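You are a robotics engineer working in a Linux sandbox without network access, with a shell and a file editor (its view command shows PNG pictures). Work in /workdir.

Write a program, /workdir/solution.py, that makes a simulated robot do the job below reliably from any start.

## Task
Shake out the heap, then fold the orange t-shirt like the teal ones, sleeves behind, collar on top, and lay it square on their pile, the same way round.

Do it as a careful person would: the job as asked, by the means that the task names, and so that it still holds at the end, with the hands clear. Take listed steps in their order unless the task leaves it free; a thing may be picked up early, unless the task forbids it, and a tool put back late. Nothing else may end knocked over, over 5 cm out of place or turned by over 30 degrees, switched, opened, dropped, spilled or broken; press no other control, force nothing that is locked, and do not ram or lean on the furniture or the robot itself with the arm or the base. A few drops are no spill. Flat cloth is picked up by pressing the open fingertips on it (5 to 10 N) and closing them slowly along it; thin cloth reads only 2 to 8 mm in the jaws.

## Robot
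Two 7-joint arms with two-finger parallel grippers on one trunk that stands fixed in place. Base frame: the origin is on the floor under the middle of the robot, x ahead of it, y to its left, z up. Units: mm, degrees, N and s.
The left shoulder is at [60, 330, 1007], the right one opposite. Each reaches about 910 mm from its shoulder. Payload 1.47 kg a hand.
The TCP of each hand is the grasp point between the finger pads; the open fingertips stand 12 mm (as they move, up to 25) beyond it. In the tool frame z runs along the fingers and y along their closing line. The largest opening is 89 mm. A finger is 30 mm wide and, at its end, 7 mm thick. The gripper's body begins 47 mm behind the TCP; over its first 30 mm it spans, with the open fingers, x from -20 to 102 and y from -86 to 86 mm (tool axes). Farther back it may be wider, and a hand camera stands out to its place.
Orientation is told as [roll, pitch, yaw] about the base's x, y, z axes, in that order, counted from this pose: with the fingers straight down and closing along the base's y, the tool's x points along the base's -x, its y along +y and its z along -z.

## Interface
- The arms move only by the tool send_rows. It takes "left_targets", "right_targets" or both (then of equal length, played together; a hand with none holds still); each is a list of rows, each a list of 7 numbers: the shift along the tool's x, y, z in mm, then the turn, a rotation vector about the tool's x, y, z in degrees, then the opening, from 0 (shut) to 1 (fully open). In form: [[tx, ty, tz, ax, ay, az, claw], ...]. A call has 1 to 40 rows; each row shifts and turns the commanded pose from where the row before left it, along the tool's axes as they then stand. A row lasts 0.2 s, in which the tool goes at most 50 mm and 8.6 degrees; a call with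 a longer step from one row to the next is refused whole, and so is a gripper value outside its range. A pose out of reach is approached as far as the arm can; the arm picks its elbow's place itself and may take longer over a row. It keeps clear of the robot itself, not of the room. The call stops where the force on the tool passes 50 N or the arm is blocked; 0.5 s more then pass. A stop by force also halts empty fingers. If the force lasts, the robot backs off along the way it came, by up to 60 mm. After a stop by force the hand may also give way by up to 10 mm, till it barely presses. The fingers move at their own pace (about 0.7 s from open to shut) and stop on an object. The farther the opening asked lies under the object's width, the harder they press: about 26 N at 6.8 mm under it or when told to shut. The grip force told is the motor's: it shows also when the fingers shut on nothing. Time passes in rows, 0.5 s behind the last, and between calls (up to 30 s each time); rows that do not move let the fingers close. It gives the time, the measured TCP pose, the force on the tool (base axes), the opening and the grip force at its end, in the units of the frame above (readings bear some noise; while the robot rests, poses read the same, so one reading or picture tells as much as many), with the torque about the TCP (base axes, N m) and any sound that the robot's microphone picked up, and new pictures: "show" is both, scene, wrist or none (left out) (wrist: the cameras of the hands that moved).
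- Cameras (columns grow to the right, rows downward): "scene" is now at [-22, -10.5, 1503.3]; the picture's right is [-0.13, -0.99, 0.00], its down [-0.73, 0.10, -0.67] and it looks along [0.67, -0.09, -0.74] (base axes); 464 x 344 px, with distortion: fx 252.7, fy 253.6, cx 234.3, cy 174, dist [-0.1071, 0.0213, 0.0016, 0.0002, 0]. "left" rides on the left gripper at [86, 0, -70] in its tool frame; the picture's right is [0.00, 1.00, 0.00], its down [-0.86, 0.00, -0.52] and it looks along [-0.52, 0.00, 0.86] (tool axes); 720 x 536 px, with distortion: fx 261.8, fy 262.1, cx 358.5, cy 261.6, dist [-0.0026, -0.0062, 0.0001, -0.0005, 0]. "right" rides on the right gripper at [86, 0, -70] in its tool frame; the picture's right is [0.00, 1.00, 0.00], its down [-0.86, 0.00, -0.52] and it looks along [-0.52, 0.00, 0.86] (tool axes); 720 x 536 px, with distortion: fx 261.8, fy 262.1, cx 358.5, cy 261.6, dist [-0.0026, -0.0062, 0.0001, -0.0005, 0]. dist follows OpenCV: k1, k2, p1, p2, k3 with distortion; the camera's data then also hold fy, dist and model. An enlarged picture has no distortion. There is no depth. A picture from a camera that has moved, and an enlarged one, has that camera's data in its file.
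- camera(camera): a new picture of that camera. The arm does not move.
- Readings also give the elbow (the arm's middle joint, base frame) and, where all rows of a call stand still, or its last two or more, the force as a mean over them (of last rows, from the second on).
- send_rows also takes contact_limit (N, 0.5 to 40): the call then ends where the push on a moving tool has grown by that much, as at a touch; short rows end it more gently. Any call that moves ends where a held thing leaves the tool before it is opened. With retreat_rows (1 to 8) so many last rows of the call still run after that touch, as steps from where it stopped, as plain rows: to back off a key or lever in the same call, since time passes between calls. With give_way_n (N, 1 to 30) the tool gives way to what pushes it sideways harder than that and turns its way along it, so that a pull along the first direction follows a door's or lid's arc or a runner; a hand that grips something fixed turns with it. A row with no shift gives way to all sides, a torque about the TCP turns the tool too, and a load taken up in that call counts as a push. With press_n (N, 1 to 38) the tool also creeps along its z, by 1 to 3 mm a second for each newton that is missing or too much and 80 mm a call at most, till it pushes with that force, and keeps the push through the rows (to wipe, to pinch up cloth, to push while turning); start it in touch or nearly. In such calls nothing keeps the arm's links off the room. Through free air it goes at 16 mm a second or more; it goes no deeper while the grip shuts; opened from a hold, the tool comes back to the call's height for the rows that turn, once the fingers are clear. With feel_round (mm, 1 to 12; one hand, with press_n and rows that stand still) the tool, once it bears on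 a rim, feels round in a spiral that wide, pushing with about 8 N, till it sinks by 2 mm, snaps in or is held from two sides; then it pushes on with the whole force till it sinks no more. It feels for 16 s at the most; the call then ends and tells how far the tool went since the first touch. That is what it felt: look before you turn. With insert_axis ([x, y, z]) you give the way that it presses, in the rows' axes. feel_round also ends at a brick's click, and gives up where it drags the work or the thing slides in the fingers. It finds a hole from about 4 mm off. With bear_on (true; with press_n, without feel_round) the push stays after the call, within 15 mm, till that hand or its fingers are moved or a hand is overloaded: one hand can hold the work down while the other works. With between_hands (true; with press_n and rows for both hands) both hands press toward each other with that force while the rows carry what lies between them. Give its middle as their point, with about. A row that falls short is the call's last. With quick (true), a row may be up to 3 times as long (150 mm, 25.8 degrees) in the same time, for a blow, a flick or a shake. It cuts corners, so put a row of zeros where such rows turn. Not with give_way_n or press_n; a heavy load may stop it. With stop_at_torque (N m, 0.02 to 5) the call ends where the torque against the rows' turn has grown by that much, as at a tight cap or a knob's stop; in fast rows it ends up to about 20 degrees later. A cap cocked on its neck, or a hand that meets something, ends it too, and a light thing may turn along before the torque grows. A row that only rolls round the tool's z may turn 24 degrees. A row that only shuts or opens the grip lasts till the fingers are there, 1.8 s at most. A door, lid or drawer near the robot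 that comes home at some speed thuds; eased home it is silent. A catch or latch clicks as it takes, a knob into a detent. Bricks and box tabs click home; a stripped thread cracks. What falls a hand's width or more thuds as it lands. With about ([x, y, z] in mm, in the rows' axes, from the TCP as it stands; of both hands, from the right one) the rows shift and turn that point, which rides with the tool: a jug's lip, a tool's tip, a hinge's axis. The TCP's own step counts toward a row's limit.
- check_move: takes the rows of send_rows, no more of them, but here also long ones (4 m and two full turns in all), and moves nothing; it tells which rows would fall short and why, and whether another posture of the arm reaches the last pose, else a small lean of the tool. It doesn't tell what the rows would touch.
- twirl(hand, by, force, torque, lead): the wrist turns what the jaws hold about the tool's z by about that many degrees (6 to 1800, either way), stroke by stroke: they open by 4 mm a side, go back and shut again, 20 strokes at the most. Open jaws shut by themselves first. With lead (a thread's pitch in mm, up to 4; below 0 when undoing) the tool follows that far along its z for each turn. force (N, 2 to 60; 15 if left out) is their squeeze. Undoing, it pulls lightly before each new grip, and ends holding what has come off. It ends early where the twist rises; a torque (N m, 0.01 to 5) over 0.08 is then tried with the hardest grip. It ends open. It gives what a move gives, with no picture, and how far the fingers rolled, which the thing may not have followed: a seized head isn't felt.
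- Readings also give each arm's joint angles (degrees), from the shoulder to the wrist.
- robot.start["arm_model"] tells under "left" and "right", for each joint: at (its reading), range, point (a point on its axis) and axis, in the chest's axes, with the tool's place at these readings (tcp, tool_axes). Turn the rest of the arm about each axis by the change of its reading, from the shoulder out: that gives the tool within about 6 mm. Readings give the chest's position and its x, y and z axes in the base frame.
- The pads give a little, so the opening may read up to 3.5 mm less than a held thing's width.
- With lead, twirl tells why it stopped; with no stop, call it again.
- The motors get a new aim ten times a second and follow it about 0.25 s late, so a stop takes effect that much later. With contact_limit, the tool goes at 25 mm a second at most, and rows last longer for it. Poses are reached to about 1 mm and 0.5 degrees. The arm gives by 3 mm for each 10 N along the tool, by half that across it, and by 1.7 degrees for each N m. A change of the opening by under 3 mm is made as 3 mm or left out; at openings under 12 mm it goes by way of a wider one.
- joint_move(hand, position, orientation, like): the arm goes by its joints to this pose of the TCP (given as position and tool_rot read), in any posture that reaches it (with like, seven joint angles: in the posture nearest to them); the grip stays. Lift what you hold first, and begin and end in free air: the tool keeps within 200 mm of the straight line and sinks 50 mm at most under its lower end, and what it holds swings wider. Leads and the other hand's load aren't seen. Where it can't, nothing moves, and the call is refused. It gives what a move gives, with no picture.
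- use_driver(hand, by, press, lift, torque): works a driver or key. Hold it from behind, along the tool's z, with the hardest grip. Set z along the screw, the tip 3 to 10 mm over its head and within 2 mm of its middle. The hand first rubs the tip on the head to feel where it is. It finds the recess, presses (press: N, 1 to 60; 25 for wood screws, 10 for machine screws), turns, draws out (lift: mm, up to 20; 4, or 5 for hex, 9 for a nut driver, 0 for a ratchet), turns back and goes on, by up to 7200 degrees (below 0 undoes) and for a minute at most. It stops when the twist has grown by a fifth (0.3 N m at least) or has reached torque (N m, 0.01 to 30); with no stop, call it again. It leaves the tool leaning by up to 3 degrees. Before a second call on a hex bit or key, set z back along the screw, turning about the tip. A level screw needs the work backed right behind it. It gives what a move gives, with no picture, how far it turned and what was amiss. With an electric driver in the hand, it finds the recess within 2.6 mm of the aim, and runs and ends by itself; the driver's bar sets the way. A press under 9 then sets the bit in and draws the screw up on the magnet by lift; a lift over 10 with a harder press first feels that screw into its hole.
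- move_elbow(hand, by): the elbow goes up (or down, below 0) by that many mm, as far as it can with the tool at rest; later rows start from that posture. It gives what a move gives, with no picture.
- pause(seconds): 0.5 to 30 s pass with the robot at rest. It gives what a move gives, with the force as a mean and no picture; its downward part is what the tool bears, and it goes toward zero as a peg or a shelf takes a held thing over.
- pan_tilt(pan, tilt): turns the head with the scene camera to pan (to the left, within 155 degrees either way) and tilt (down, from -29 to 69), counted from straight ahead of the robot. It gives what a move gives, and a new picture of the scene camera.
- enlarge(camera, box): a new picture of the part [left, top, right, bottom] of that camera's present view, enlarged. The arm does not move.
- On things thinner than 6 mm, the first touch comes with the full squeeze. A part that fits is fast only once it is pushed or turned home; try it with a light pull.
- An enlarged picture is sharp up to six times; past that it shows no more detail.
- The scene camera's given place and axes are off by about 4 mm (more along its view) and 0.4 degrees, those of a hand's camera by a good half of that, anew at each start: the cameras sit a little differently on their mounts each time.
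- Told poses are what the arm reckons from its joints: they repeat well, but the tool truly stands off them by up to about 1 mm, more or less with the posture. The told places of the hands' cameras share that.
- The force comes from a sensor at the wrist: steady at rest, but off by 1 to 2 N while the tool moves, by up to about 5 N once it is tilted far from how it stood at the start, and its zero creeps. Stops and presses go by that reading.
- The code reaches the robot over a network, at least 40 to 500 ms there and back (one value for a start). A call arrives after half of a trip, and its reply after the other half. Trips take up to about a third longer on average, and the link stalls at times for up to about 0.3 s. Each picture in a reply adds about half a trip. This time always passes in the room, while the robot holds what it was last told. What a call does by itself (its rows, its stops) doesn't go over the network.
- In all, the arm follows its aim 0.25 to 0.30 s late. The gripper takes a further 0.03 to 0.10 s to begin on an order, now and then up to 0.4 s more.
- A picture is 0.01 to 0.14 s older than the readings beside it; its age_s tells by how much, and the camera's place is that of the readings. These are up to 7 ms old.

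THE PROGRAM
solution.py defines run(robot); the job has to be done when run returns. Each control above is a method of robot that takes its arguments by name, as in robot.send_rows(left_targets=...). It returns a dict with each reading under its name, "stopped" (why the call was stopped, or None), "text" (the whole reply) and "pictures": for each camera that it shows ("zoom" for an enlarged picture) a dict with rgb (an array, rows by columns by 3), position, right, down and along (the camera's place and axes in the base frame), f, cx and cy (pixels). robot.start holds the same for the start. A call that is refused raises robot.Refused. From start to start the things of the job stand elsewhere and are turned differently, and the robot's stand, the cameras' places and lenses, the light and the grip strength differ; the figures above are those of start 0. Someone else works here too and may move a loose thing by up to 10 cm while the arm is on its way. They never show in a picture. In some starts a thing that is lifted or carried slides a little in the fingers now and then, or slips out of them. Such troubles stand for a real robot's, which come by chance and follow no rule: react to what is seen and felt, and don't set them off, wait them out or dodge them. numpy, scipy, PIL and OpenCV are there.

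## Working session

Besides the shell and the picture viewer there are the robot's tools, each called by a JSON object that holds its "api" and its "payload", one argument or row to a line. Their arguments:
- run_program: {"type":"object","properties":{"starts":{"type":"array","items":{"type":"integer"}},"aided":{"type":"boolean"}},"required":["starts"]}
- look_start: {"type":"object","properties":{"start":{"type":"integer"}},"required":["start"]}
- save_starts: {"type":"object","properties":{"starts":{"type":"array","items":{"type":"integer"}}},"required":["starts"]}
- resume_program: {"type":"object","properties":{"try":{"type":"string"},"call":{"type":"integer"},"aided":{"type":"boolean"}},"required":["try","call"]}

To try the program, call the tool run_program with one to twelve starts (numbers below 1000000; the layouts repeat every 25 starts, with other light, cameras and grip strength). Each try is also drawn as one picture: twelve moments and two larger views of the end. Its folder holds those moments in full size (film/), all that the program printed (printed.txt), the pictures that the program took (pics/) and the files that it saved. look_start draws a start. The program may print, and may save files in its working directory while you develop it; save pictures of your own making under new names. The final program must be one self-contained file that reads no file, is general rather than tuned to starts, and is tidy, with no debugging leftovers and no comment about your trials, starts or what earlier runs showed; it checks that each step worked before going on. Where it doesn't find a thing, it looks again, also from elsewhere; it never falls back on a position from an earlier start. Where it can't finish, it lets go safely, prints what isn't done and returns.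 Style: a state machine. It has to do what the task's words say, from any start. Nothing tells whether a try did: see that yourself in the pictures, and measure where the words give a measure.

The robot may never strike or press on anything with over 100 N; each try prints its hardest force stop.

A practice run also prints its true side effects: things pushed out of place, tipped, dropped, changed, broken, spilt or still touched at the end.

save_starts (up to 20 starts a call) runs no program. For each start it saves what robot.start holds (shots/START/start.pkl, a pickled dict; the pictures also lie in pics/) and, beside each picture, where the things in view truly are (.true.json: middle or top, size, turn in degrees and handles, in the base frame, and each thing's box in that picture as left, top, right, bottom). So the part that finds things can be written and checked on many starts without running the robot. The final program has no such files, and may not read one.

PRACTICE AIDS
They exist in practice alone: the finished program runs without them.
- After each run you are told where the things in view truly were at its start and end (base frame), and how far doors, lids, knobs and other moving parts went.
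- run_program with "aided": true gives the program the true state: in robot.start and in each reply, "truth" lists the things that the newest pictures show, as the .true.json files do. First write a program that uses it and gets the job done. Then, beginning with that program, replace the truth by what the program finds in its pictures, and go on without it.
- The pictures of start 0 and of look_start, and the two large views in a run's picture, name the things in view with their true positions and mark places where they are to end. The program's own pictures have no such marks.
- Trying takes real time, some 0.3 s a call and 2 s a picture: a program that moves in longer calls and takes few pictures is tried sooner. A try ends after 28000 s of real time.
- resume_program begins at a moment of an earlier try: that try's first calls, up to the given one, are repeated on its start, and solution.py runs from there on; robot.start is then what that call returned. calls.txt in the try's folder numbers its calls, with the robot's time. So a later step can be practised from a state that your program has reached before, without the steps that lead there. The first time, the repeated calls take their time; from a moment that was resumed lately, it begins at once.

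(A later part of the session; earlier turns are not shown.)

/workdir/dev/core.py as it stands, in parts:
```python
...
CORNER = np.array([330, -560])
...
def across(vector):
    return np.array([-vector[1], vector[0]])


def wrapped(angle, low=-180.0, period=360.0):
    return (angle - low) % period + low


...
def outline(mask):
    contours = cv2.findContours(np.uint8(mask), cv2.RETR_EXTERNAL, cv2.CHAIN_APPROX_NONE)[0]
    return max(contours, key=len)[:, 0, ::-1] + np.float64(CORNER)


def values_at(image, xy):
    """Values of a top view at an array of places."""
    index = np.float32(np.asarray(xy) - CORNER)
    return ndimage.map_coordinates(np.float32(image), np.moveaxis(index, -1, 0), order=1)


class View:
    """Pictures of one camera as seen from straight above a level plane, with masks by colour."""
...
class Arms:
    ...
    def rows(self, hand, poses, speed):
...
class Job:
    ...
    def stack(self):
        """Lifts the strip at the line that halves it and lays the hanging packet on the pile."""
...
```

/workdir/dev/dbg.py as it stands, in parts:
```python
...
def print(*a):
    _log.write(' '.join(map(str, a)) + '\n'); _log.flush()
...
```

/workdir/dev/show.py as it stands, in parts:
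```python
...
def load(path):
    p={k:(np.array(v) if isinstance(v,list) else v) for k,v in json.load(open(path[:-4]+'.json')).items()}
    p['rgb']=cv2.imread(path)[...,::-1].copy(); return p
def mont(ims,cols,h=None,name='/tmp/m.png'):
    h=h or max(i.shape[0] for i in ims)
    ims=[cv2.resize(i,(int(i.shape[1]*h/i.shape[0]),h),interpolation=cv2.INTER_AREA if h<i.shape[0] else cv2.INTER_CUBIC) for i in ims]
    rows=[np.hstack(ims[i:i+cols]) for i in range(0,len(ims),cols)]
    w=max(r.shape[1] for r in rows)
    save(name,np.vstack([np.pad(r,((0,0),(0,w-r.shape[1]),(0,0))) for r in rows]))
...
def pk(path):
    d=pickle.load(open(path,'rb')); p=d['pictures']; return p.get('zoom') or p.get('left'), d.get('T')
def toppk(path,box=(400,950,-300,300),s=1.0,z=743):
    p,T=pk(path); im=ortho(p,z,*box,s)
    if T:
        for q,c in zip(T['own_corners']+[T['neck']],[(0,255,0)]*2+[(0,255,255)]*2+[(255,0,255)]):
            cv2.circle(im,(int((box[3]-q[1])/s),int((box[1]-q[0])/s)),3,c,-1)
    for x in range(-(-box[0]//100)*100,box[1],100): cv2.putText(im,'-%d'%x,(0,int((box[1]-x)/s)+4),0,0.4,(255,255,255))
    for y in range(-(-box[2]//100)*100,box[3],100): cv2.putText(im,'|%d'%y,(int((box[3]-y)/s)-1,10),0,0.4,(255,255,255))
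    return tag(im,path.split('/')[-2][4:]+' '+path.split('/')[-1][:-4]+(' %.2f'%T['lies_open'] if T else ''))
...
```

```bash
cd /workdir; python3 -c "
import sys; sys.path.insert(0,'dev')
from show import *
ims=[]
for s in (5,7,8,3,4,2,15):
    f=glob.glob(f'runs/011_start{s}/*_final.pkl')
    if not f: continue
    a=toppk(f[0],(450,850,180,520),1.0,800); o=pk(glob.glob(f'runs/011_start{s}/*_oblique.pkl')[0])[0]['rgb']
    ims+= [a,o]
mont(ims,4,330)
"; grep -h FINAL runs/011_*/log.txt | head -3
```

```text
FINAL {'name': 'orange t-shirt', 'centre': [602.0, 353.0, 797.0], 'corners': [[500.0, 436.0, 803.0], [517.0, 264.0, 789.0], [703.0, 247.0, 784.0], [691.0, 465.0, 785.0]], 'top_z': 823.0, 'own_corners': [[691.0, 404.0, 790.0], [667.0, 318.0, 799.0], [644.0, 339.0, 800.0], [649.0, 360.0, 798.0]], 'lies_open': 0.29, 'neck': [712.0, 363.0, 783.0]} {'name': 'folded teal t-shirt', 'centre': [612.0, 356.0, 771.0], 'size': [189.0, 229.0, 21.0], 'yaw': -86.0, 'tilt': 0, 'foot_top_z': [761.0, 782.0]}
FINAL {'name': 'orange t-shirt', 'centre': [630.0, 351.0, 798.0], 'corners': [[521.0, 432.0, 791.0], [537.0, 262.0, 789.0], [734.0, 254.0, 796.0], [710.0, 467.0, 784.0]], 'top_z': 825.0, 'own_corners': [[711.0, 434.0, 788.0], [687.0, 283.0, 783.0], [689.0, 324.0, 782.0], [676.0, 367.0, 804.0]], 'lies_open': 0.29, 'neck': [722.0, 357.0, 783.0]} {'name': 'folded teal t-shirt', 'centre': [634.0, 355.0, 771.0], 'size': [189.0, 229.0, 21.0], 'yaw': -86.0, 'tilt': 0, 'foot_top_z': [761.0, 782.0]}
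FINAL {'name': 'orange t-shirt', 'centre': [607.0, 358.0, 797.0], 'corners': [[512.0, 439.0, 796.0], [515.0, 265.0, 793.0], [711.0, 248.0, 789.0], [697.0, 471.0, 788.0]], 'top_z': 824.0, 'own_corners': [[686.0, 428.0, 786.0], [675.0, 316.0, 789.0], [658.0, 351.0, 786.0], [649.0, 367.0, 787.0]], 'lies_open': 0.31, 'neck': [723.0, 355.0, 783.0]} {'name': 'folded teal t-shirt', 'centre': [619.0, 355.0, 771.0], 'size': [189.0, 229.0, 21.0], 'yaw': -89.0, 'tilt': 0, 'foot_top_z': [761.0, 782.0]}
```

View /tmp/m.png

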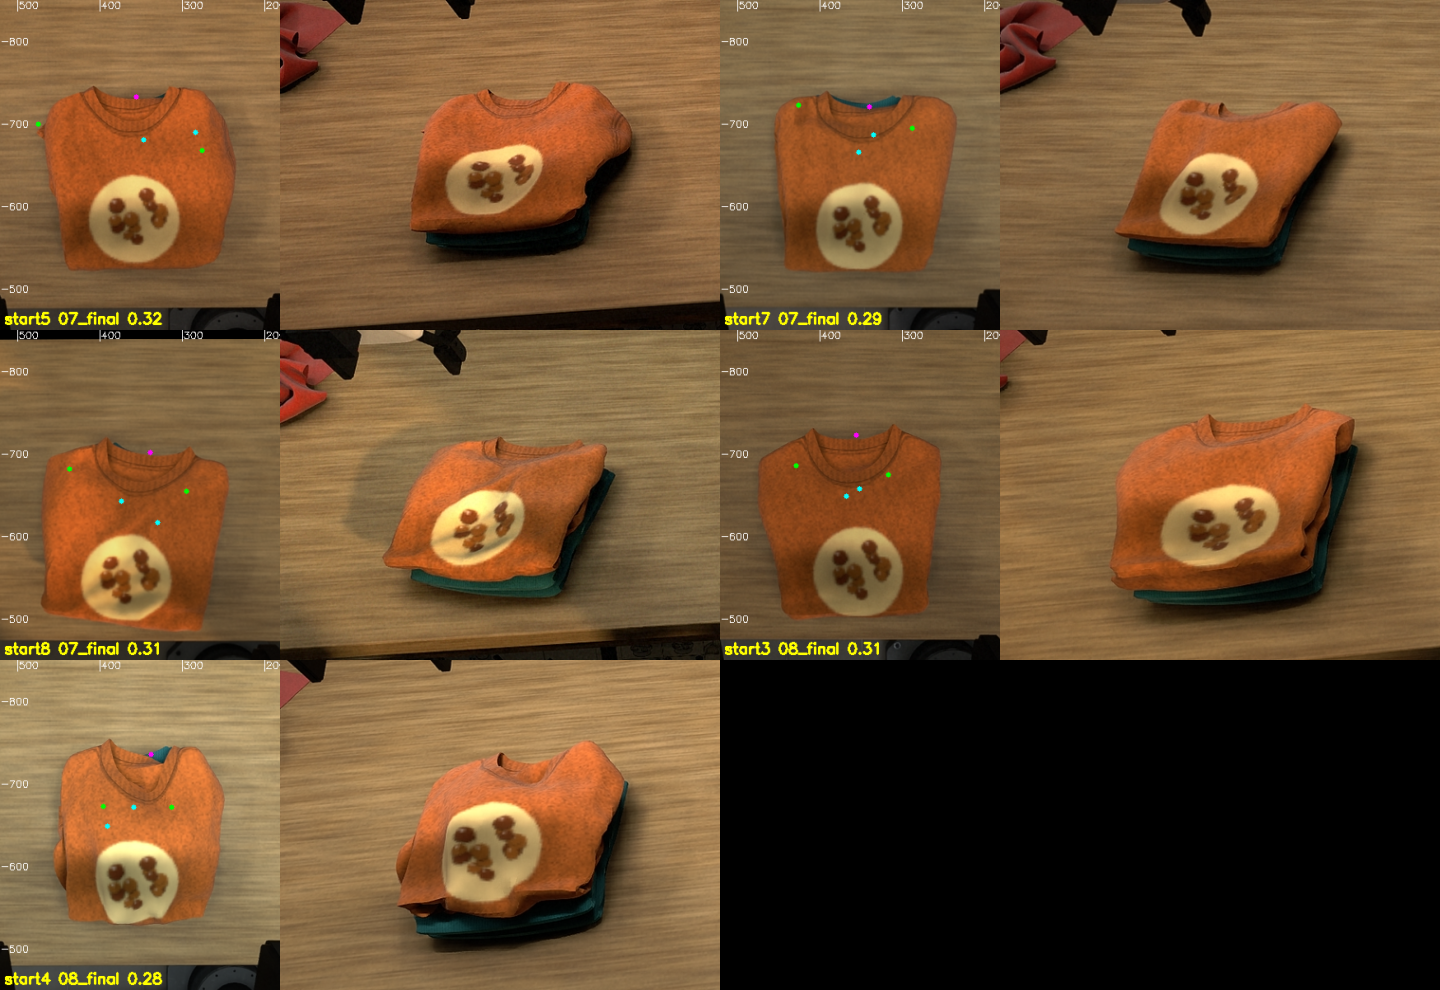

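```bash
cd /workdir; python3 -c "
import sys; sys.path.insert(0,'dev')
from show import *
ims=[]
for s in (15,2,1):
    fs=sorted(glob.glob(f'runs/011_start{s}/*.pkl')); fs=[f for f in fs if not any(t in f for t in ('survey','final','oblique'))][:6]
    ims+=[toppk(f,(410,950,-280,300)) for f in fs]
mont(ims,6,290)
"; for s in 15 2; do grep -v -e '   T ' -e still -e hardest -e 'pinch<' -e pictures_from runs/011_start$s/log.txt | cut -c1-170 | grep -e == -e find_ -e 'lift_and' -e : | head -70; done
```

```text
15 {'TUCK_SWEEP': 6.0, 'STACK_PULL': 0.0}
== survey table 734.8
   find_pile Pile(frame=Frame(origin=array([642.61, 356.27]), along=array([1.  , 0.05])), length=225.0, width=185.0)
== shake_out table 734.8
   find_ends [array([ 692.74, -142.41]), array([579.52,  43.85])]
#19 lift_and_shake<shake_out t=35.0 w=177 l [619, 105, 1196] op2.3 F[0.1, -0.2, 0.0] e280 | r [620, -105, 1200] op2.3 F[0.0, 0.0, -0.3] e-283
#20 lift_and_shake<shake_out t=41.8 w=220 l [620, 247, 1196] op2.8 F[0.1, -2.5, -0.5] e318 | r [622, -249, 1200] op2.8 F[0.0, 2.4, -0.4] e-319
#21 lift_and_shake<shake_out t=42.8 w=227 l [619, 242, 1280] op2.3 F[-0.1, -1.1, -0.4] e313 | r [620, -242, 1280] op2.8 F[0.0, 1.2, -0.8] e-315
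#22 lift_and_shake<shake_out t=44.8 w=241 l [620, 242, 1179] op2.3 F[0.2, -1.4, -0.6] e326 | r [619, -242, 1179] op2.8 F[0.1, 1.3, -0.6] e-324
   find_hanging Hanging(depth=292.0, middle=-14.912651492757908, print_seen=False)
== look table 740.000647308605
   find_front None
   find_hem Hem(frame=Frame(origin=array([745.86,   9.27]), along=array([-1.  ,  0.05])), width=318.0, fit=0.9263193)
== spread table 740.000647308605
#31 lift_and_shake<spread t=69.0 w=340 l [618, 126, 1194] op6.4 F[0.1, -0.2, -0.5] e279 | r [617, -125, 1194] op3.2 F[0.0, -0.2, -0.4] e-297
#32 lift_and_shake<spread t=71.5 w=353 l [619, 174, 1194] op0.0 F[0.3, -0.3, 0.0] e295 | r [617, -173, 1194] op3.2 F[-0.1, -0.3, -0.6] e-309
  !! ['stopped in row 10 (left hand): the held thing left the tool; the commanded pose is now the measured one']
spread: no cloth in the left hand
== recover table 740.000647308605
== look table 740.000647308605
   find_front None
   find_hem Hem(frame=Frame(origin=array([647.81,  86.27]), along=array([ 0.31, -0.95])), width=268.0, fit=0.9037047)
== shake_out table 740.000647308605
   find_ends [array([776.65, 111.73]), array([505.8 ,  15.81])]
#44 lift_and_shake<shake_out t=105.0 w=520 l [620, 133, 1195] op2.3 F[0.6, 0.0, -0.4] e290 | r [620, -133, 1195] op3.7 F[0.0, 0.1, -1.0] e-292
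#45 lift_and_shake<shake_out t=107.2 w=533 l [620, 160, 1196] op2.8 F[0.8, -2.7, 0.1] e298 | r [619, -159, 1196] op3.7 F[-0.6, 2.3, -0.4] e-300
#46 lift_and_shake<shake_out t=108.3 w=542 l [621, 153, 1279] op2.8 F[0.7, -1.8, -0.4] e300 | r [620, -154, 1280] op3.7 F[-1.0, 0.7, -0.3] e-302
#47 lift_and_shake<shake_out t=110.3 w=554 l [620, 153, 1179] op2.8 F[0.8, -1.5, -0.6] e315 | r [620, -152, 1179] op3.7 F[-0.2, 1.2, -0.5] e-315
   find_hanging Hanging(depth=262.0, middle=81.73770005927682, print_seen=False)
== look table 740.000647308605
   find_front None
   find_hem Hem(frame=Frame(origin=array([ 570.85, -105.6 ]), along=array([-0.01,  1.  ])), width=220.0, fit=0.8500709)
== shake_out table 740.000647308605
   find_ends [array([ 474.95, -188.25]), array([562.89, 197.96])]
#56 lift_and_shake<shake_out t=133.1 w=656 l [621, 172, 1195] op3.9 F[0.2, -0.2, 0.0] e296 | r [619, -172, 1194] op2.8 F[0.0, -0.1, -0.3] e-298
#57 lift_and_shake<shake_out t=136.7 w=674 l [620, 234, 1195] op4.4 F[0.4, -2.8, -0.1] e311 | r [618, -234, 1195] op3.2 F[-0.2, 2.4, -0.5] e-314
#58 lift_and_shake<shake_out t=137.7 w=680 l [620, 228, 1280] op3.9 F[0.5, -1.6, -0.4] e311 | r [621, -227, 1279] op2.8 F[0.5, 1.7, -0.8] e-313
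#59 lift_and_shake<shake_out t=139.8 w=692 l [620, 228, 1179] op4.4 F[0.7, -1.7, -0.7] e323 | r [620, -229, 1179] op2.8 F[-0.1, 1.4, -0.7] e-323
   find_hanging Hanging(depth=242.0, middle=34.067709124032184, print_seen=False)
== look table 740.000647308605
   find_front None
   find_hem Hem(frame=Frame(origin=array([ 601.56, -128.85]), along=array([-0.67,  0.74])), width=269.0, fit=0.852489)
== shake_out table 740.000647308605
   find_ends [array([681.46, -50.04]), array([548.28, 231.82])]
#68 lift_and_shake<shake_out t=164.5 w=785 l [621, 136, 1197] op2.8 F[0.5, -0.1, -0.1] e289 | r [619, -134, 1194] op4.4 F[-0.1, -0.2, -0.5] e-291
#69 lift_and_shake<shake_out t=167.5 w=798 l [621, 182, 1196] op2.8 F[0.2, -2.6, 0.0] e302 | r [620, -180, 1194] op4.4 F[0.1, 2.2, -0.2] e-304
#70 lift_and_shake<shake_out t=168.6 w=803 l [620, 175, 1279] op2.8 F[0.4, -1.3, -0.1] e303 | r [620, -175, 1280] op4.4 F[0.0, 1.2, -0.5] e-304
#71 lift_and_shake<shake_out t=170.6 w=813 l [620, 175, 1179] op2.8 F[0.6, -1.5, -0.4] e318 | r [619, -175, 1179] op4.4 F[0.2, 1.1, -0.7] e-317
   find_hanging Hanging(depth=292.8600000000006, middle=-99.4212670318865, print_seen=False)
== look table 740.000647308605
   find_front None
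   find_hem Hem(frame=Frame(origin=array([436.81,  15.83]), along=array([1., 0.])), width=332.0, fit=0.8490226)
== spread table 740.000647308605
#80 lift_and_shake<spread t=194.1 w=897 l [622, 133, 1197] op6.9 F[0.4, -0.3, -0.4] e286 | r [621, -133, 1196] op6.4 F[0.3, -0.1, -0.4] e-293
#81 lift_and_shake<spread t=198.7 w=917 l [623, 235, 1196] op4.4 F[0.3, -0.1, -0.2] e313 | r [622, -235, 1195] op0.0 F[0.0, 0.0, -0.1] e-317
  !! ['stopped in row 21 (right hand): the held thing left the tool; the commanded pose is now the measured one']
spread: no cloth in the right hand
== recover table 740.000647308605
== look table 740.000647308605
   find_front None
   find_hem Hem(frame=Frame(origin=array([646.01, -73.68]), along=array([0.24, 0.97])), width=320.0, fit=0.83593756)
== spread table 740.000647308605
#93 lift_and_shake<spread t=229.0 w=1027 l [621, 140, 1195] op3.2 F[0.7, -0.3, -0.3] e304 | r [620, -137, 1195] op3.9 F[0.1, -0.5, -0.7] e-284
#94 lift_and_shake<spread t=231.5 w=1039 l [621, 174, 1197] op3.2 F[0.5, -2.8, 0.0] e313 | r [619, -170, 1194] op3.9 F[-0.2, 2.3, 0.1] e-295
#95 lift_and_shake<spread t=232.5 w=1044 l [620, 166, 1279] op3.2 F[0.7, -1.4, -0.2] e311 | r [621, -167, 1280] op3.9 F[0.1, 0.4, -0.5] e-298
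#96 lift_and_shake<spread t=234.7 w=1055 l [620, 166, 1180] op3.2 F[0.5, -1.3, 0.0] e314 | r [619, -167, 1180] op3.7 F[-0.2, 1.2, -0.3] e-317
   find_hanging Hanging(depth=316.0, middle=44.978065940129675, print_seen=False)
== look table 740.000647308605
2 {'STACK_SHORT': 30.0}
== survey table 748.5999999999999
   find_pile Pile(frame=Frame(origin=array([641.87, 350.25]), along=array([0.93, 0.36])), length=222.0, width=185.0)
== shake_out table 728.5999999999999
   find_ends [array([ 696.99, -143.31]), array([583.39,  39.38])]
#17 lift_and_shake<shake_out t=34.1 w=158 l [620, 105, 1194] op3.2 F[0.0, -0.1, -0.3] e279 | r [621, -104, 1200] op2.3 F[-0.3, 1.2, 0.2] e-284
#18 lift_and_shake<shake_out t=40.5 w=212 l [620, 241, 1195] op3.2 F[0.2, -2.4, -0.3] e316 | r [621, -241, 1200] op2.3 F[0.0, 3.4, -0.2] e-318
#19 lift_and_shake<shake_out t=41.6 w=221 l [621, 235, 1278] op3.2 F[0.3, -1.3, -1.3] e311 | r [620, -235, 1279] op2.3 F[0.6, 2.9, -0.6] e-314
#20 lift_and_shake<shake_out t=44.5 w=242 l [619, 235, 1182] op3.2 F[0.2, -1.8, -0.2] e325 | r [619, -234, 1182] op2.3 F[0.3, 2.6, -0.1] e-323
   find_hanging Hanging(depth=258.0, middle=24.48378325888522, print_seen=False)
== look table 740.1001523085553
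   find_front None
   find_hem Hem(frame=Frame(origin=array([745.45,  10.39]), along=array([-1.  , -0.09])), width=312.0, fit=0.9612282)
== spread table 740.1001523085553
#29 lift_and_shake<spread t=69.5 w=347 l [617, 115, 1195] op2.9 F[0.1, -0.1, -0.6] e276 | r [618, -116, 1194] op3.2 F[0.0, 0.8, -0.1] e-295
#30 lift_and_shake<spread t=71.8 w=358 l [617, 146, 1194] op2.9 F[-0.1, -2.4, -0.3] e288 | r [617, -146, 1196] op3.2 F[-0.2, 3.4, 0.0] e-304
#31 lift_and_shake<spread t=73.7 w=367 l [621, 141, 1280] op2.9 F[0.2, -1.1, -0.3] e291 | r [620, -140, 1279] op2.9 F[-0.2, 2.1, -0.3] e-304
#32 lift_and_shake<spread t=75.9 w=380 l [620, 140, 1181] op2.9 F[-0.3, -1.0, -0.2] e316 | r [620, -141, 1181] op2.9 F[0.0, 2.2, 0.0] e-313
   find_hanging Hanging(depth=406.0, middle=-2.710030604767447, print_seen=True)
== look table 740.1001523085553
   find_front None
   find_hem Hem(frame=Frame(origin=array([603.89, -55.58]), along=array([0.02, 1.  ])), width=339.0, fit=0.8822609)
== spread table 740.1001523085553
#42 lift_and_shake<spread t=103.4 w=515 l [620, 143, 1196] op3.6 F[0.2, -0.4, -1.0] e302 | r [619, -138, 1193] op2.9 F[0.1, 1.1, -0.2] e-278
#43 lift_and_shake<spread t=106.1 w=536 l [620, 184, 1196] op3.2 F[0.0, 0.3, -0.6] e312 | r [618, -179, 1194] op2.9 F[0.0, 0.7, 0.0] e-292
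#44 lift_and_shake<spread t=107.2 w=544 l [620, 175, 1280] op3.2 F[0.4, -0.7, -0.4] e310 | r [621, -176, 1280] op2.9 F[0.2, 1.4, -0.4] e-296
#45 lift_and_shake<spread t=109.4 w=560 l [619, 175, 1181] op3.2 F[0.1, -0.3, -0.1] e316 | r [619, -175, 1180] op2.9 F[0.2, 1.2, 0.0] e-320
   find_hanging Hanging(depth=310.0, middle=15.3511686848775, print_seen=False)
== look table 740.1001523085553
   find_front None
   find_hem Hem(frame=Frame(origin=array([764.18,  17.54]), along=array([-0.97,  0.24])), width=244.0, fit=0.8263816)
== shake_out table 740.1001523085553
   find_ends [array([ 464.31, -160.39]), array([449.28, 198.33])]
#55 lift_and_shake<shake_out t=135.3 w=685 l [618, 156, 1196] op4.0 F[-0.3, -0.1, -0.2] e306 | r [619, -155, 1196] op2.9 F[-0.3, 0.9, 0.1] e-283
#56 lift_and_shake<shake_out t=139.8 w=715 l [617, 240, 1196] op4.0 F[0.0, -2.7, -0.5] e322 | r [619, -241, 1196] op3.2 F[0.1, 2.7, -0.1] e-308
#57 lift_and_shake<shake_out t=141.0 w=722 l [620, 235, 1280] op4.0 F[-0.2, -1.4, -0.2] e319 | r [619, -234, 1281] op3.2 F[-0.1, 2.4, 0.1] e-307
#58 lift_and_shake<shake_out t=143.2 w=735 l [619, 235, 1180] op4.0 F[0.0, -1.4, -0.1] e320 | r [621, -234, 1180] op3.2 F[0.0, 2.4, 0.0] e-327
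   find_hanging Hanging(depth=216.0, middle=3.79802371541502, print_seen=False)
== look table 740.1001523085553
   find_front None
   find_hem Hem(frame=Frame(origin=array([759.98,  -9.03]), along=array([-0.89,  0.45])), width=282.0, fit=0.8374687)
== spread table 740.1001523085553
spread: no cloth in the left hand
== recover table 740.1001523085553
== look table 740.1001523085553
   find_front None
   find_hem Hem(frame=Frame(origin=array([756.5 ,  -6.74]), along=array([-0.9 ,  0.44])), width=288.0, fit=0.83214235)
== spread table 740.1001523085553
spread: no cloth in the left hand
== recover table 740.1001523085553
== look table 740.1001523085553
   find_front None
   find_hem Hem(frame=Frame(origin=array([740.62,  48.33]), along=array([-0.98, -0.21])), width=333.0, fit=0.81899035)
== spread table 740.1001523085553
spread: no cloth in the left hand
== recover table 740.1001523085553
== look table 740.1001523085553
   find_front Frame(origin=array([567.44,  37.52]), along=array([ 0.96, -0.27]))
   find_hem Hem(frame=Frame(origin=array([745.36,   9.76]), along=array([-0.94,  0.33])), width=284.0, fit=0.81752867)
== spread table 740.1001523085553
spread: no cloth in the left hand
== recover table 740.1001523085553
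== look table 740.1001523085553
```

View /tmp/m.png

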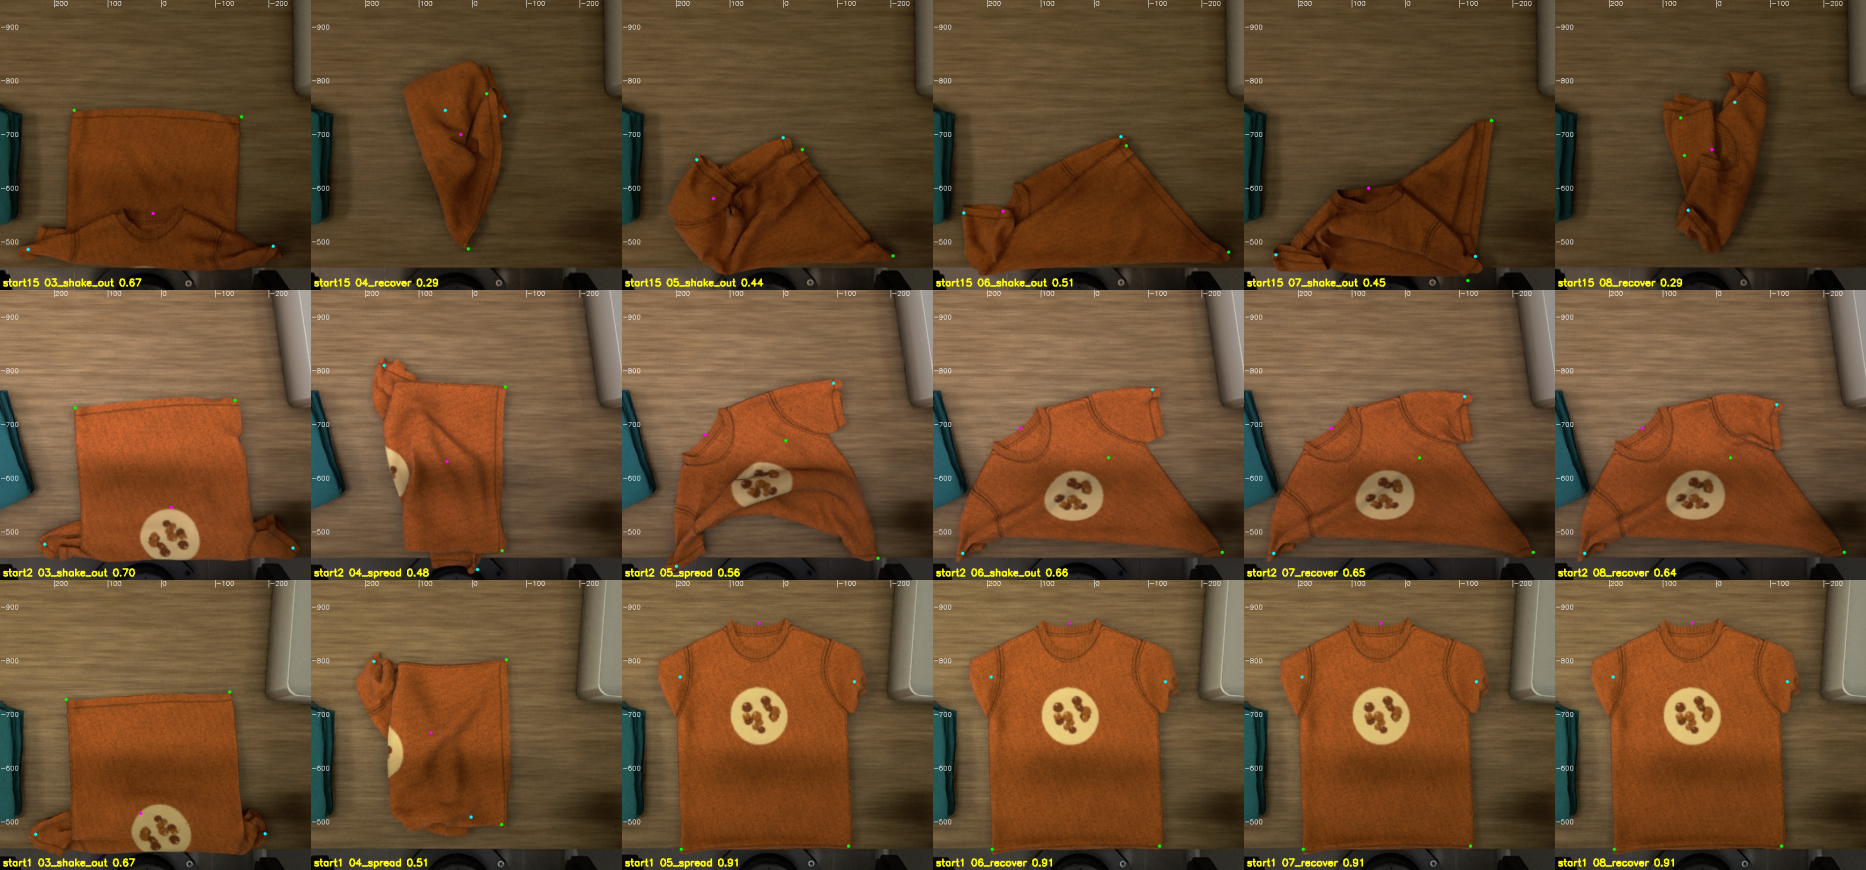

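```bash
cd /workdir; ls runs/*/*.pkl | sed 's/.*\///; s/^[0-9]*_//' | sort | uniq -c; cat > dev/hem.py <<'EOF'
import sys,glob,pickle; sys.path.insert(0,'/workdir/dev')
exec(open('/workdir/dev/core.py').read())
from show import mont, tag
def views(pattern):
    for f in sorted(glob.glob('/workdir/runs/'+pattern)):
        d=pickle.load(open(f,'rb')); p=d['pictures']
        if 'zoom' not in p or 'left' not in p: continue
        yield f[14:-4],View([p['left'],p['zoom']],743),d.get('T')
def rim_of(mask):
    rim=outline(mask); s=np.r_[0,np.cumsum(np.linalg.norm(np.diff(rim,axis=0),axis=1))]
    rim=ndimage.gaussian_filter1d(rim,3,axis=0,mode='wrap'); s=np.r_[0,np.cumsum(np.linalg.norm(np.diff(rim,axis=0),axis=1))]
    rim=np.stack([np.interp(np.arange(0,s[-1],2),s,c) for c in rim.T],1)
    t=ndimage.gaussian_filter1d(rim,3,axis=0,order=1,mode='wrap'); t/=np.linalg.norm(t,axis=1)[:,None]
    return rim,np.stack([-t[:,1],t[:,0]],1)
if __name__=='__main__':
    ims=[]
    for pat in ('011_start15/0[3-7]*','011_start2/0[3-6]*','011_start1/0[345]*'):
      for name,v,T in views(pat):
        rim,n=rim_of(v.shirt)
        if values_at(v.shirt,rim+5*n).mean()<.5: print('flip'); n=-n
        L=np.log(np.float32(v.rgb).sum(2)+12)
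        prof=values_at(L,rim[None]+np.arange(-4,34)[:,None,None]*n[None])
        prof=prof-np.median(prof[10:],axis=0)
        im=np.uint8(np.clip(128+prof*500,0,255)); im=np.pad(im,((0,4),(0,1000-im.shape[1])))
        im=np.dstack([im]*3)
        for q in T['own_corners'][:2]:
            d=np.linalg.norm(rim-q[:2],axis=1); im[-4:,max(0,d.argmin()-2):d.argmin()+3]=(0,255,0) if d.min()<20 else (255,0,0)
        ims.append(cv2.resize(im,None,fx=1.6,fy=1.6))
    mont(ims,1)
EOF
python3 dev/hem.py
```

```text
      1 aside.pkl
     29 final.pkl
     10 half.pkl
     28 hang.pkl
      6 heap.pkl
      1 look.pkl
     12 mhang.pkl
      7 oblique.pkl
      1 over.pkl
     30 pass1.pkl
     30 pass2.pkl
      6 pass3.pkl
      1 pile.pkl
      5 pt.pkl
      9 recover.pkl
     16 shake_out.pkl
     44 side.pkl
     15 spread.pkl
     40 survey.pkl
     13 tuck.pkl
      5 up.pkl
      2 z.pkl
```

View /tmp/m.png

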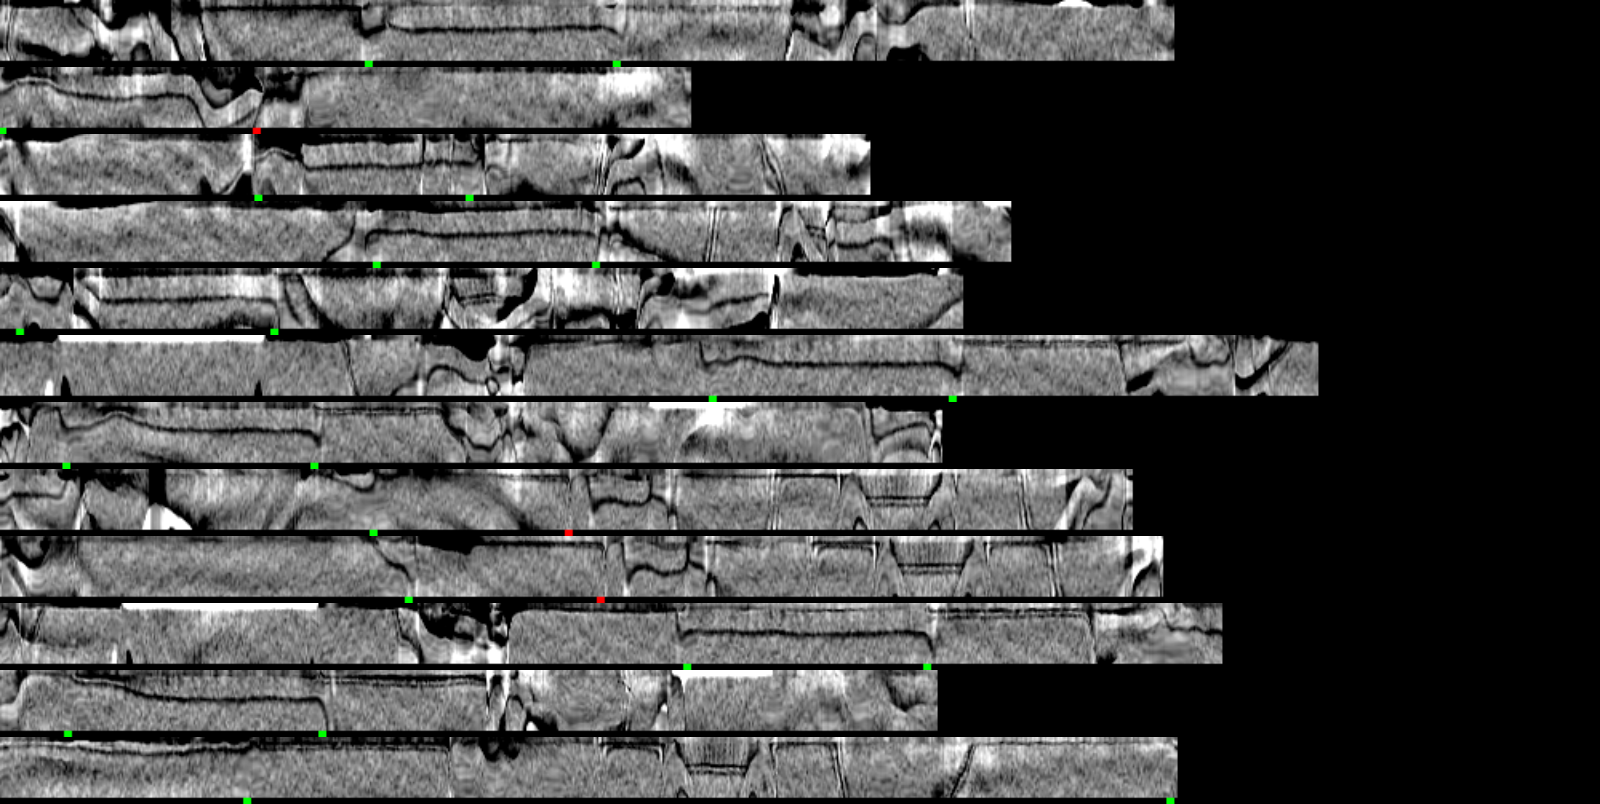

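```bash
cd /workdir; cat > dev/hem2.py <<'EOF'
import sys,glob,pickle,os; sys.path.insert(0,'/workdir/dev')
exec(open('/workdir/dev/core.py').read())
from show import mont, tag
def views(pattern):
    for f in sorted(glob.glob('/workdir/runs/'+pattern)):
        d=pickle.load(open(f,'rb')); p=d['pictures']
        if 'zoom' not in p or 'left' not in p or not d.get('T'): continue
        yield f[14:-4],View([p['left'],p['zoom']],743),d.get('T')
def rim_of(mask):
    """The smoothed outline in steps of 2 mm, and its inward normals."""
    rim = ndimage.gaussian_filter1d(outline(mask), 3, axis=0, mode='wrap')
    way = np.r_[0, np.cumsum(np.linalg.norm(np.diff(rim, axis=0), axis=1))]
    rim = np.stack([np.interp(np.arange(0, way[-1], 2), way, column) for column in rim.T], 1)
    heading = ndimage.gaussian_filter1d(rim, 5, axis=0, order=1, mode='wrap')
    return rim, across(heading.T).T / np.linalg.norm(heading, axis=1)[:, None]
def find_hem(view):
    rim, inward = rim_of(view.shirt)
    depths = np.arange(0.0, 27)
    level = values_at(np.log(np.float32(view.rgb).sum(2) + 12), rim + depths[:, None, None] * inward)
    level = ndimage.gaussian_filter(level, (0.6, 2.5), mode=('nearest', 'wrap'))
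    dip = np.minimum(level[:-6], level[6:]) - level[3:-3]
    weight = np.interp(depths[3:-3], (3, 10, 19, 23), (0.3, 1, 1, 0.4))
    stitch = (np.clip((dip - 0.04) / 0.05, 0, 1) * weight[:, None]).max(0)
    before, after = rim - np.roll(rim, 9, 0), np.roll(rim, -9, 0) - rim
    bend = wrapped(np.degrees(np.arctan2(after[:, 1], after[:, 0]) - np.arctan2(before[:, 1], before[:, 0])))
    corner = np.clip(bend / 75, -0.3, 1) + bend / 2000
    total = np.cumsum(np.r_[0, stitch, stitch])
    first, count = np.meshgrid(np.arange(len(rim)), np.arange(120, 176), indexing='ij')
    last = (first + count) % len(rim)
    chord = np.linalg.norm(rim[last] - rim[first], axis=2)
    support = (total[first + count] - total[first]) / 155
    score = support + 0.2 * (corner[first] + corner[last]) - 1.5 * (1 - chord / (2 * count)) - np.maximum(chord - 322, 0) / 100
    best = np.unravel_index(score.argmax(), score.shape)
    return rim[first[best]], rim[last[best]], support[best], score[best], rim, stitch
if __name__=='__main__':
    ims=[];rows=[]
    for pat in sys.argv[1:]:
      for name,v,T in views(pat):
        a,b,sup,sc,rim,st=find_hem(v); q=np.array(T['own_corners'])[:2,:2]
        e=min(max(np.linalg.norm(a-q[0]),np.linalg.norm(b-q[1])),max(np.linalg.norm(a-q[1]),np.linalg.norm(b-q[0])))
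        rows.append((sc,'%s err %.0f sup %.2f score %.2f chord %.0f'%(name,e,sup,sc,np.linalg.norm(a-b))))
    for r in sorted(rows): print(r[1])
EOF
python3 dev/hem2.py '011*/*shake_out*' '011*/*spread*' '011*/*recover*' '011*/02_survey*' '010*/*pass*' '009*/*pass*' 2>&1 | awk '{printf "%s | ", $0; if (NR%2==0) print ""}' | sed 's/start//g; s/score/sc/g; s/chord/ch/g'
```

```text
011_15/02_survey err 110 sup 0.23 sc 0.39 ch 212 | 011_0/02_survey err 115 sup 0.20 sc 0.39 ch 214 | 
011_12/02_survey err 113 sup 0.26 sc 0.43 ch 213 | 011_7/02_survey err 112 sup 0.28 sc 0.46 ch 215 | 
011_5/02_survey err 118 sup 0.29 sc 0.46 ch 218 | 011_8/02_survey err 114 sup 0.27 sc 0.46 ch 217 | 
011_10/02_survey err 141 sup 0.34 sc 0.47 ch 249 | 011_14/02_survey err 138 sup 0.36 sc 0.49 ch 246 | 
011_4/02_survey err 167 sup 0.44 sc 0.58 ch 229 | 011_15/08_recover err 188 sup 0.34 sc 0.58 ch 291 | 
011_2/02_survey err 169 sup 0.46 sc 0.60 ch 245 | 011_2/07_recover err 437 sup 0.35 sc 0.62 ch 319 | 
011_2/08_recover err 437 sup 0.36 sc 0.62 ch 319 | 011_2/06_shake_out err 437 sup 0.35 sc 0.62 ch 317 | 
011_2/05_spread err 395 sup 0.34 sc 0.63 ch 317 | 011_2/09_recover err 435 sup 0.35 sc 0.64 ch 318 | 
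011_1/02_survey err 170 sup 0.43 sc 0.64 ch 268 | 011_4/05_spread err 14 sup 0.29 sc 0.66 ch 312 | 
011_3/02_survey err 171 sup 0.44 sc 0.71 ch 249 | 011_1/06_recover err 7 sup 0.44 sc 0.82 ch 315 | 
011_1/05_spread err 6 sup 0.44 sc 0.83 ch 314 | 011_1/07_recover err 7 sup 0.45 sc 0.84 ch 314 | 
011_1/08_recover err 6 sup 0.44 sc 0.85 ch 315 | 011_10/04_spread err 14 sup 0.48 sc 0.85 ch 313 | 
009_4/04_pass2 err 30 sup 0.72 sc 0.85 ch 240 | 009_2/04_pass2 err 24 sup 0.67 sc 0.90 ch 321 | 
009_4/03_pass1 err 50 sup 0.74 sc 0.96 ch 233 | 011_0/04_spread err 20 sup 0.68 sc 0.97 ch 299 | 
011_15/04_recover err 42 sup 0.84 sc 0.98 ch 327 | 011_4/04_spread err 302 sup 0.75 sc 1.01 ch 275 | 
009_1/03_pass1 err 10 sup 0.85 sc 1.03 ch 300 | 009_1/04_pass2 err 26 sup 0.64 sc 1.04 ch 310 | 
009_0/03_pass2 err 17 sup 0.86 sc 1.07 ch 307 | 011_15/05_shake_out err 36 sup 0.75 sc 1.09 ch 297 | 
011_3/05_spread err 4 sup 0.70 sc 1.09 ch 314 | 009_6/04_pass2 err 22 sup 0.90 sc 1.13 ch 310 | 
011_1/09_recover err 58 sup 0.73 sc 1.13 ch 242 | 011_12/04_spread err 16 sup 0.80 sc 1.14 ch 313 | 
009_6/03_pass1 err 14 sup 0.90 sc 1.15 ch 287 | 009_5/03_pass2 err 10 sup 0.86 sc 1.16 ch 315 | 
011_7/04_spread err 6 sup 0.86 sc 1.19 ch 308 | 011_15/07_shake_out err 30 sup 0.82 sc 1.19 ch 282 | 
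011_5/04_spread err 13 sup 0.84 sc 1.20 ch 311 | 009_8/03_pass2 err 21 sup 0.91 sc 1.20 ch 299 | 
011_2/04_spread err 3 sup 0.83 sc 1.21 ch 305 | 009_3/04_pass2 err 8 sup 0.91 sc 1.21 ch 315 | 
011_14/04_spread err 12 sup 0.88 sc 1.21 ch 307 | 009_2/03_pass1 err 7 sup 0.91 sc 1.21 ch 304 | 
009_7/03_pass2 err 5 sup 0.84 sc 1.22 ch 313 | 011_8/04_spread err 11 sup 0.83 sc 1.22 ch 303 | 
011_1/04_spread err 7 sup 0.89 sc 1.29 ch 309 | 009_10/03_pass2 err 11 sup 0.94 sc 1.29 ch 318 | 
009_9/04_pass2 err 12 sup 0.95 sc 1.30 ch 309 | 009_9/03_pass1 err 9 sup 1.00 sc 1.31 ch 308 | 
011_15/06_shake_out err 17 sup 0.93 sc 1.32 ch 299 | 011_8/03_shake_out err 6 sup 0.96 sc 1.35 ch 303 | 
011_5/03_shake_out err 10 sup 1.01 sc 1.36 ch 310 | 009_7/02_pass1 err 6 sup 1.00 sc 1.36 ch 308 | 
011_3/04_spread err 6 sup 0.97 sc 1.36 ch 306 | 009_12/03_pass2 err 6 sup 0.97 sc 1.36 ch 313 | 
009_5/02_pass1 err 9 sup 1.00 sc 1.36 ch 307 | 011_12/03_shake_out err 3 sup 0.99 sc 1.36 ch 307 | 
011_10/03_shake_out err 11 sup 1.00 sc 1.36 ch 309 | 011_14/03_shake_out err 2 sup 0.96 sc 1.36 ch 314 | 
011_2/03_shake_out err 6 sup 0.99 sc 1.36 ch 305 | 011_0/03_shake_out err 4 sup 0.97 sc 1.36 ch 308 | 
011_1/03_shake_out err 5 sup 0.98 sc 1.37 ch 302 | 009_0/02_pass1 err 7 sup 1.00 sc 1.37 ch 307 | 
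009_3/03_pass1 err 4 sup 1.03 sc 1.37 ch 312 | 011_15/03_shake_out err 5 sup 0.99 sc 1.38 ch 309 | 
009_12/02_pass1 err 8 sup 1.01 sc 1.39 ch 308 | 011_7/03_shake_out err 3 sup 0.99 sc 1.39 ch 308 | 
011_4/03_shake_out err 7 sup 1.00 sc 1.39 ch 308 | 009_8/02_pass1 err 7 sup 1.00 sc 1.40 ch 309 | 
011_3/03_shake_out err 6 sup 1.01 sc 1.40 ch 311 | 009_10/02_pass1 err 3 sup 1.00 sc 1.40 ch 309 | 
```

```bash
cd /workdir; cat > /tmp/v.py <<'EOF'
import sys; sys.path.insert(0,'/workdir/dev')
from hem2 import *
ims=[]
for pat in sys.argv[1:]:
  for name,v,T in views(pat):
    a,b,sup,sc,rim,st=find_hem(v); im=np.uint8(np.clip(v.rgb*1.5,0,255))
    P=lambda q:(int(q[1]-CORNER[1]),int(q[0]-CORNER[0]))
    for q,s in zip(rim,st): im[P(q)[1],P(q)[0]]=(0,int(255*s),255-int(255*s))
    for q in T['own_corners'][:2]: cv2.circle(im,P(q),3,(0,255,0),-1)
    for q in (a,b): cv2.circle(im,P(q),6,(255,255,255),1)
    ims.append(tag(np.ascontiguousarray(im[80:600,290:840][::-1,::-1]),name+' %.2f'%sc))
mont(ims,3)
EOF
python3 /tmp/v.py '011_start4/04*' '011_start1/09*' '009_start4/03*' '011_start15/04*' '011_start15/05*' '009_start1/04*'
```

```text
(no output)
```

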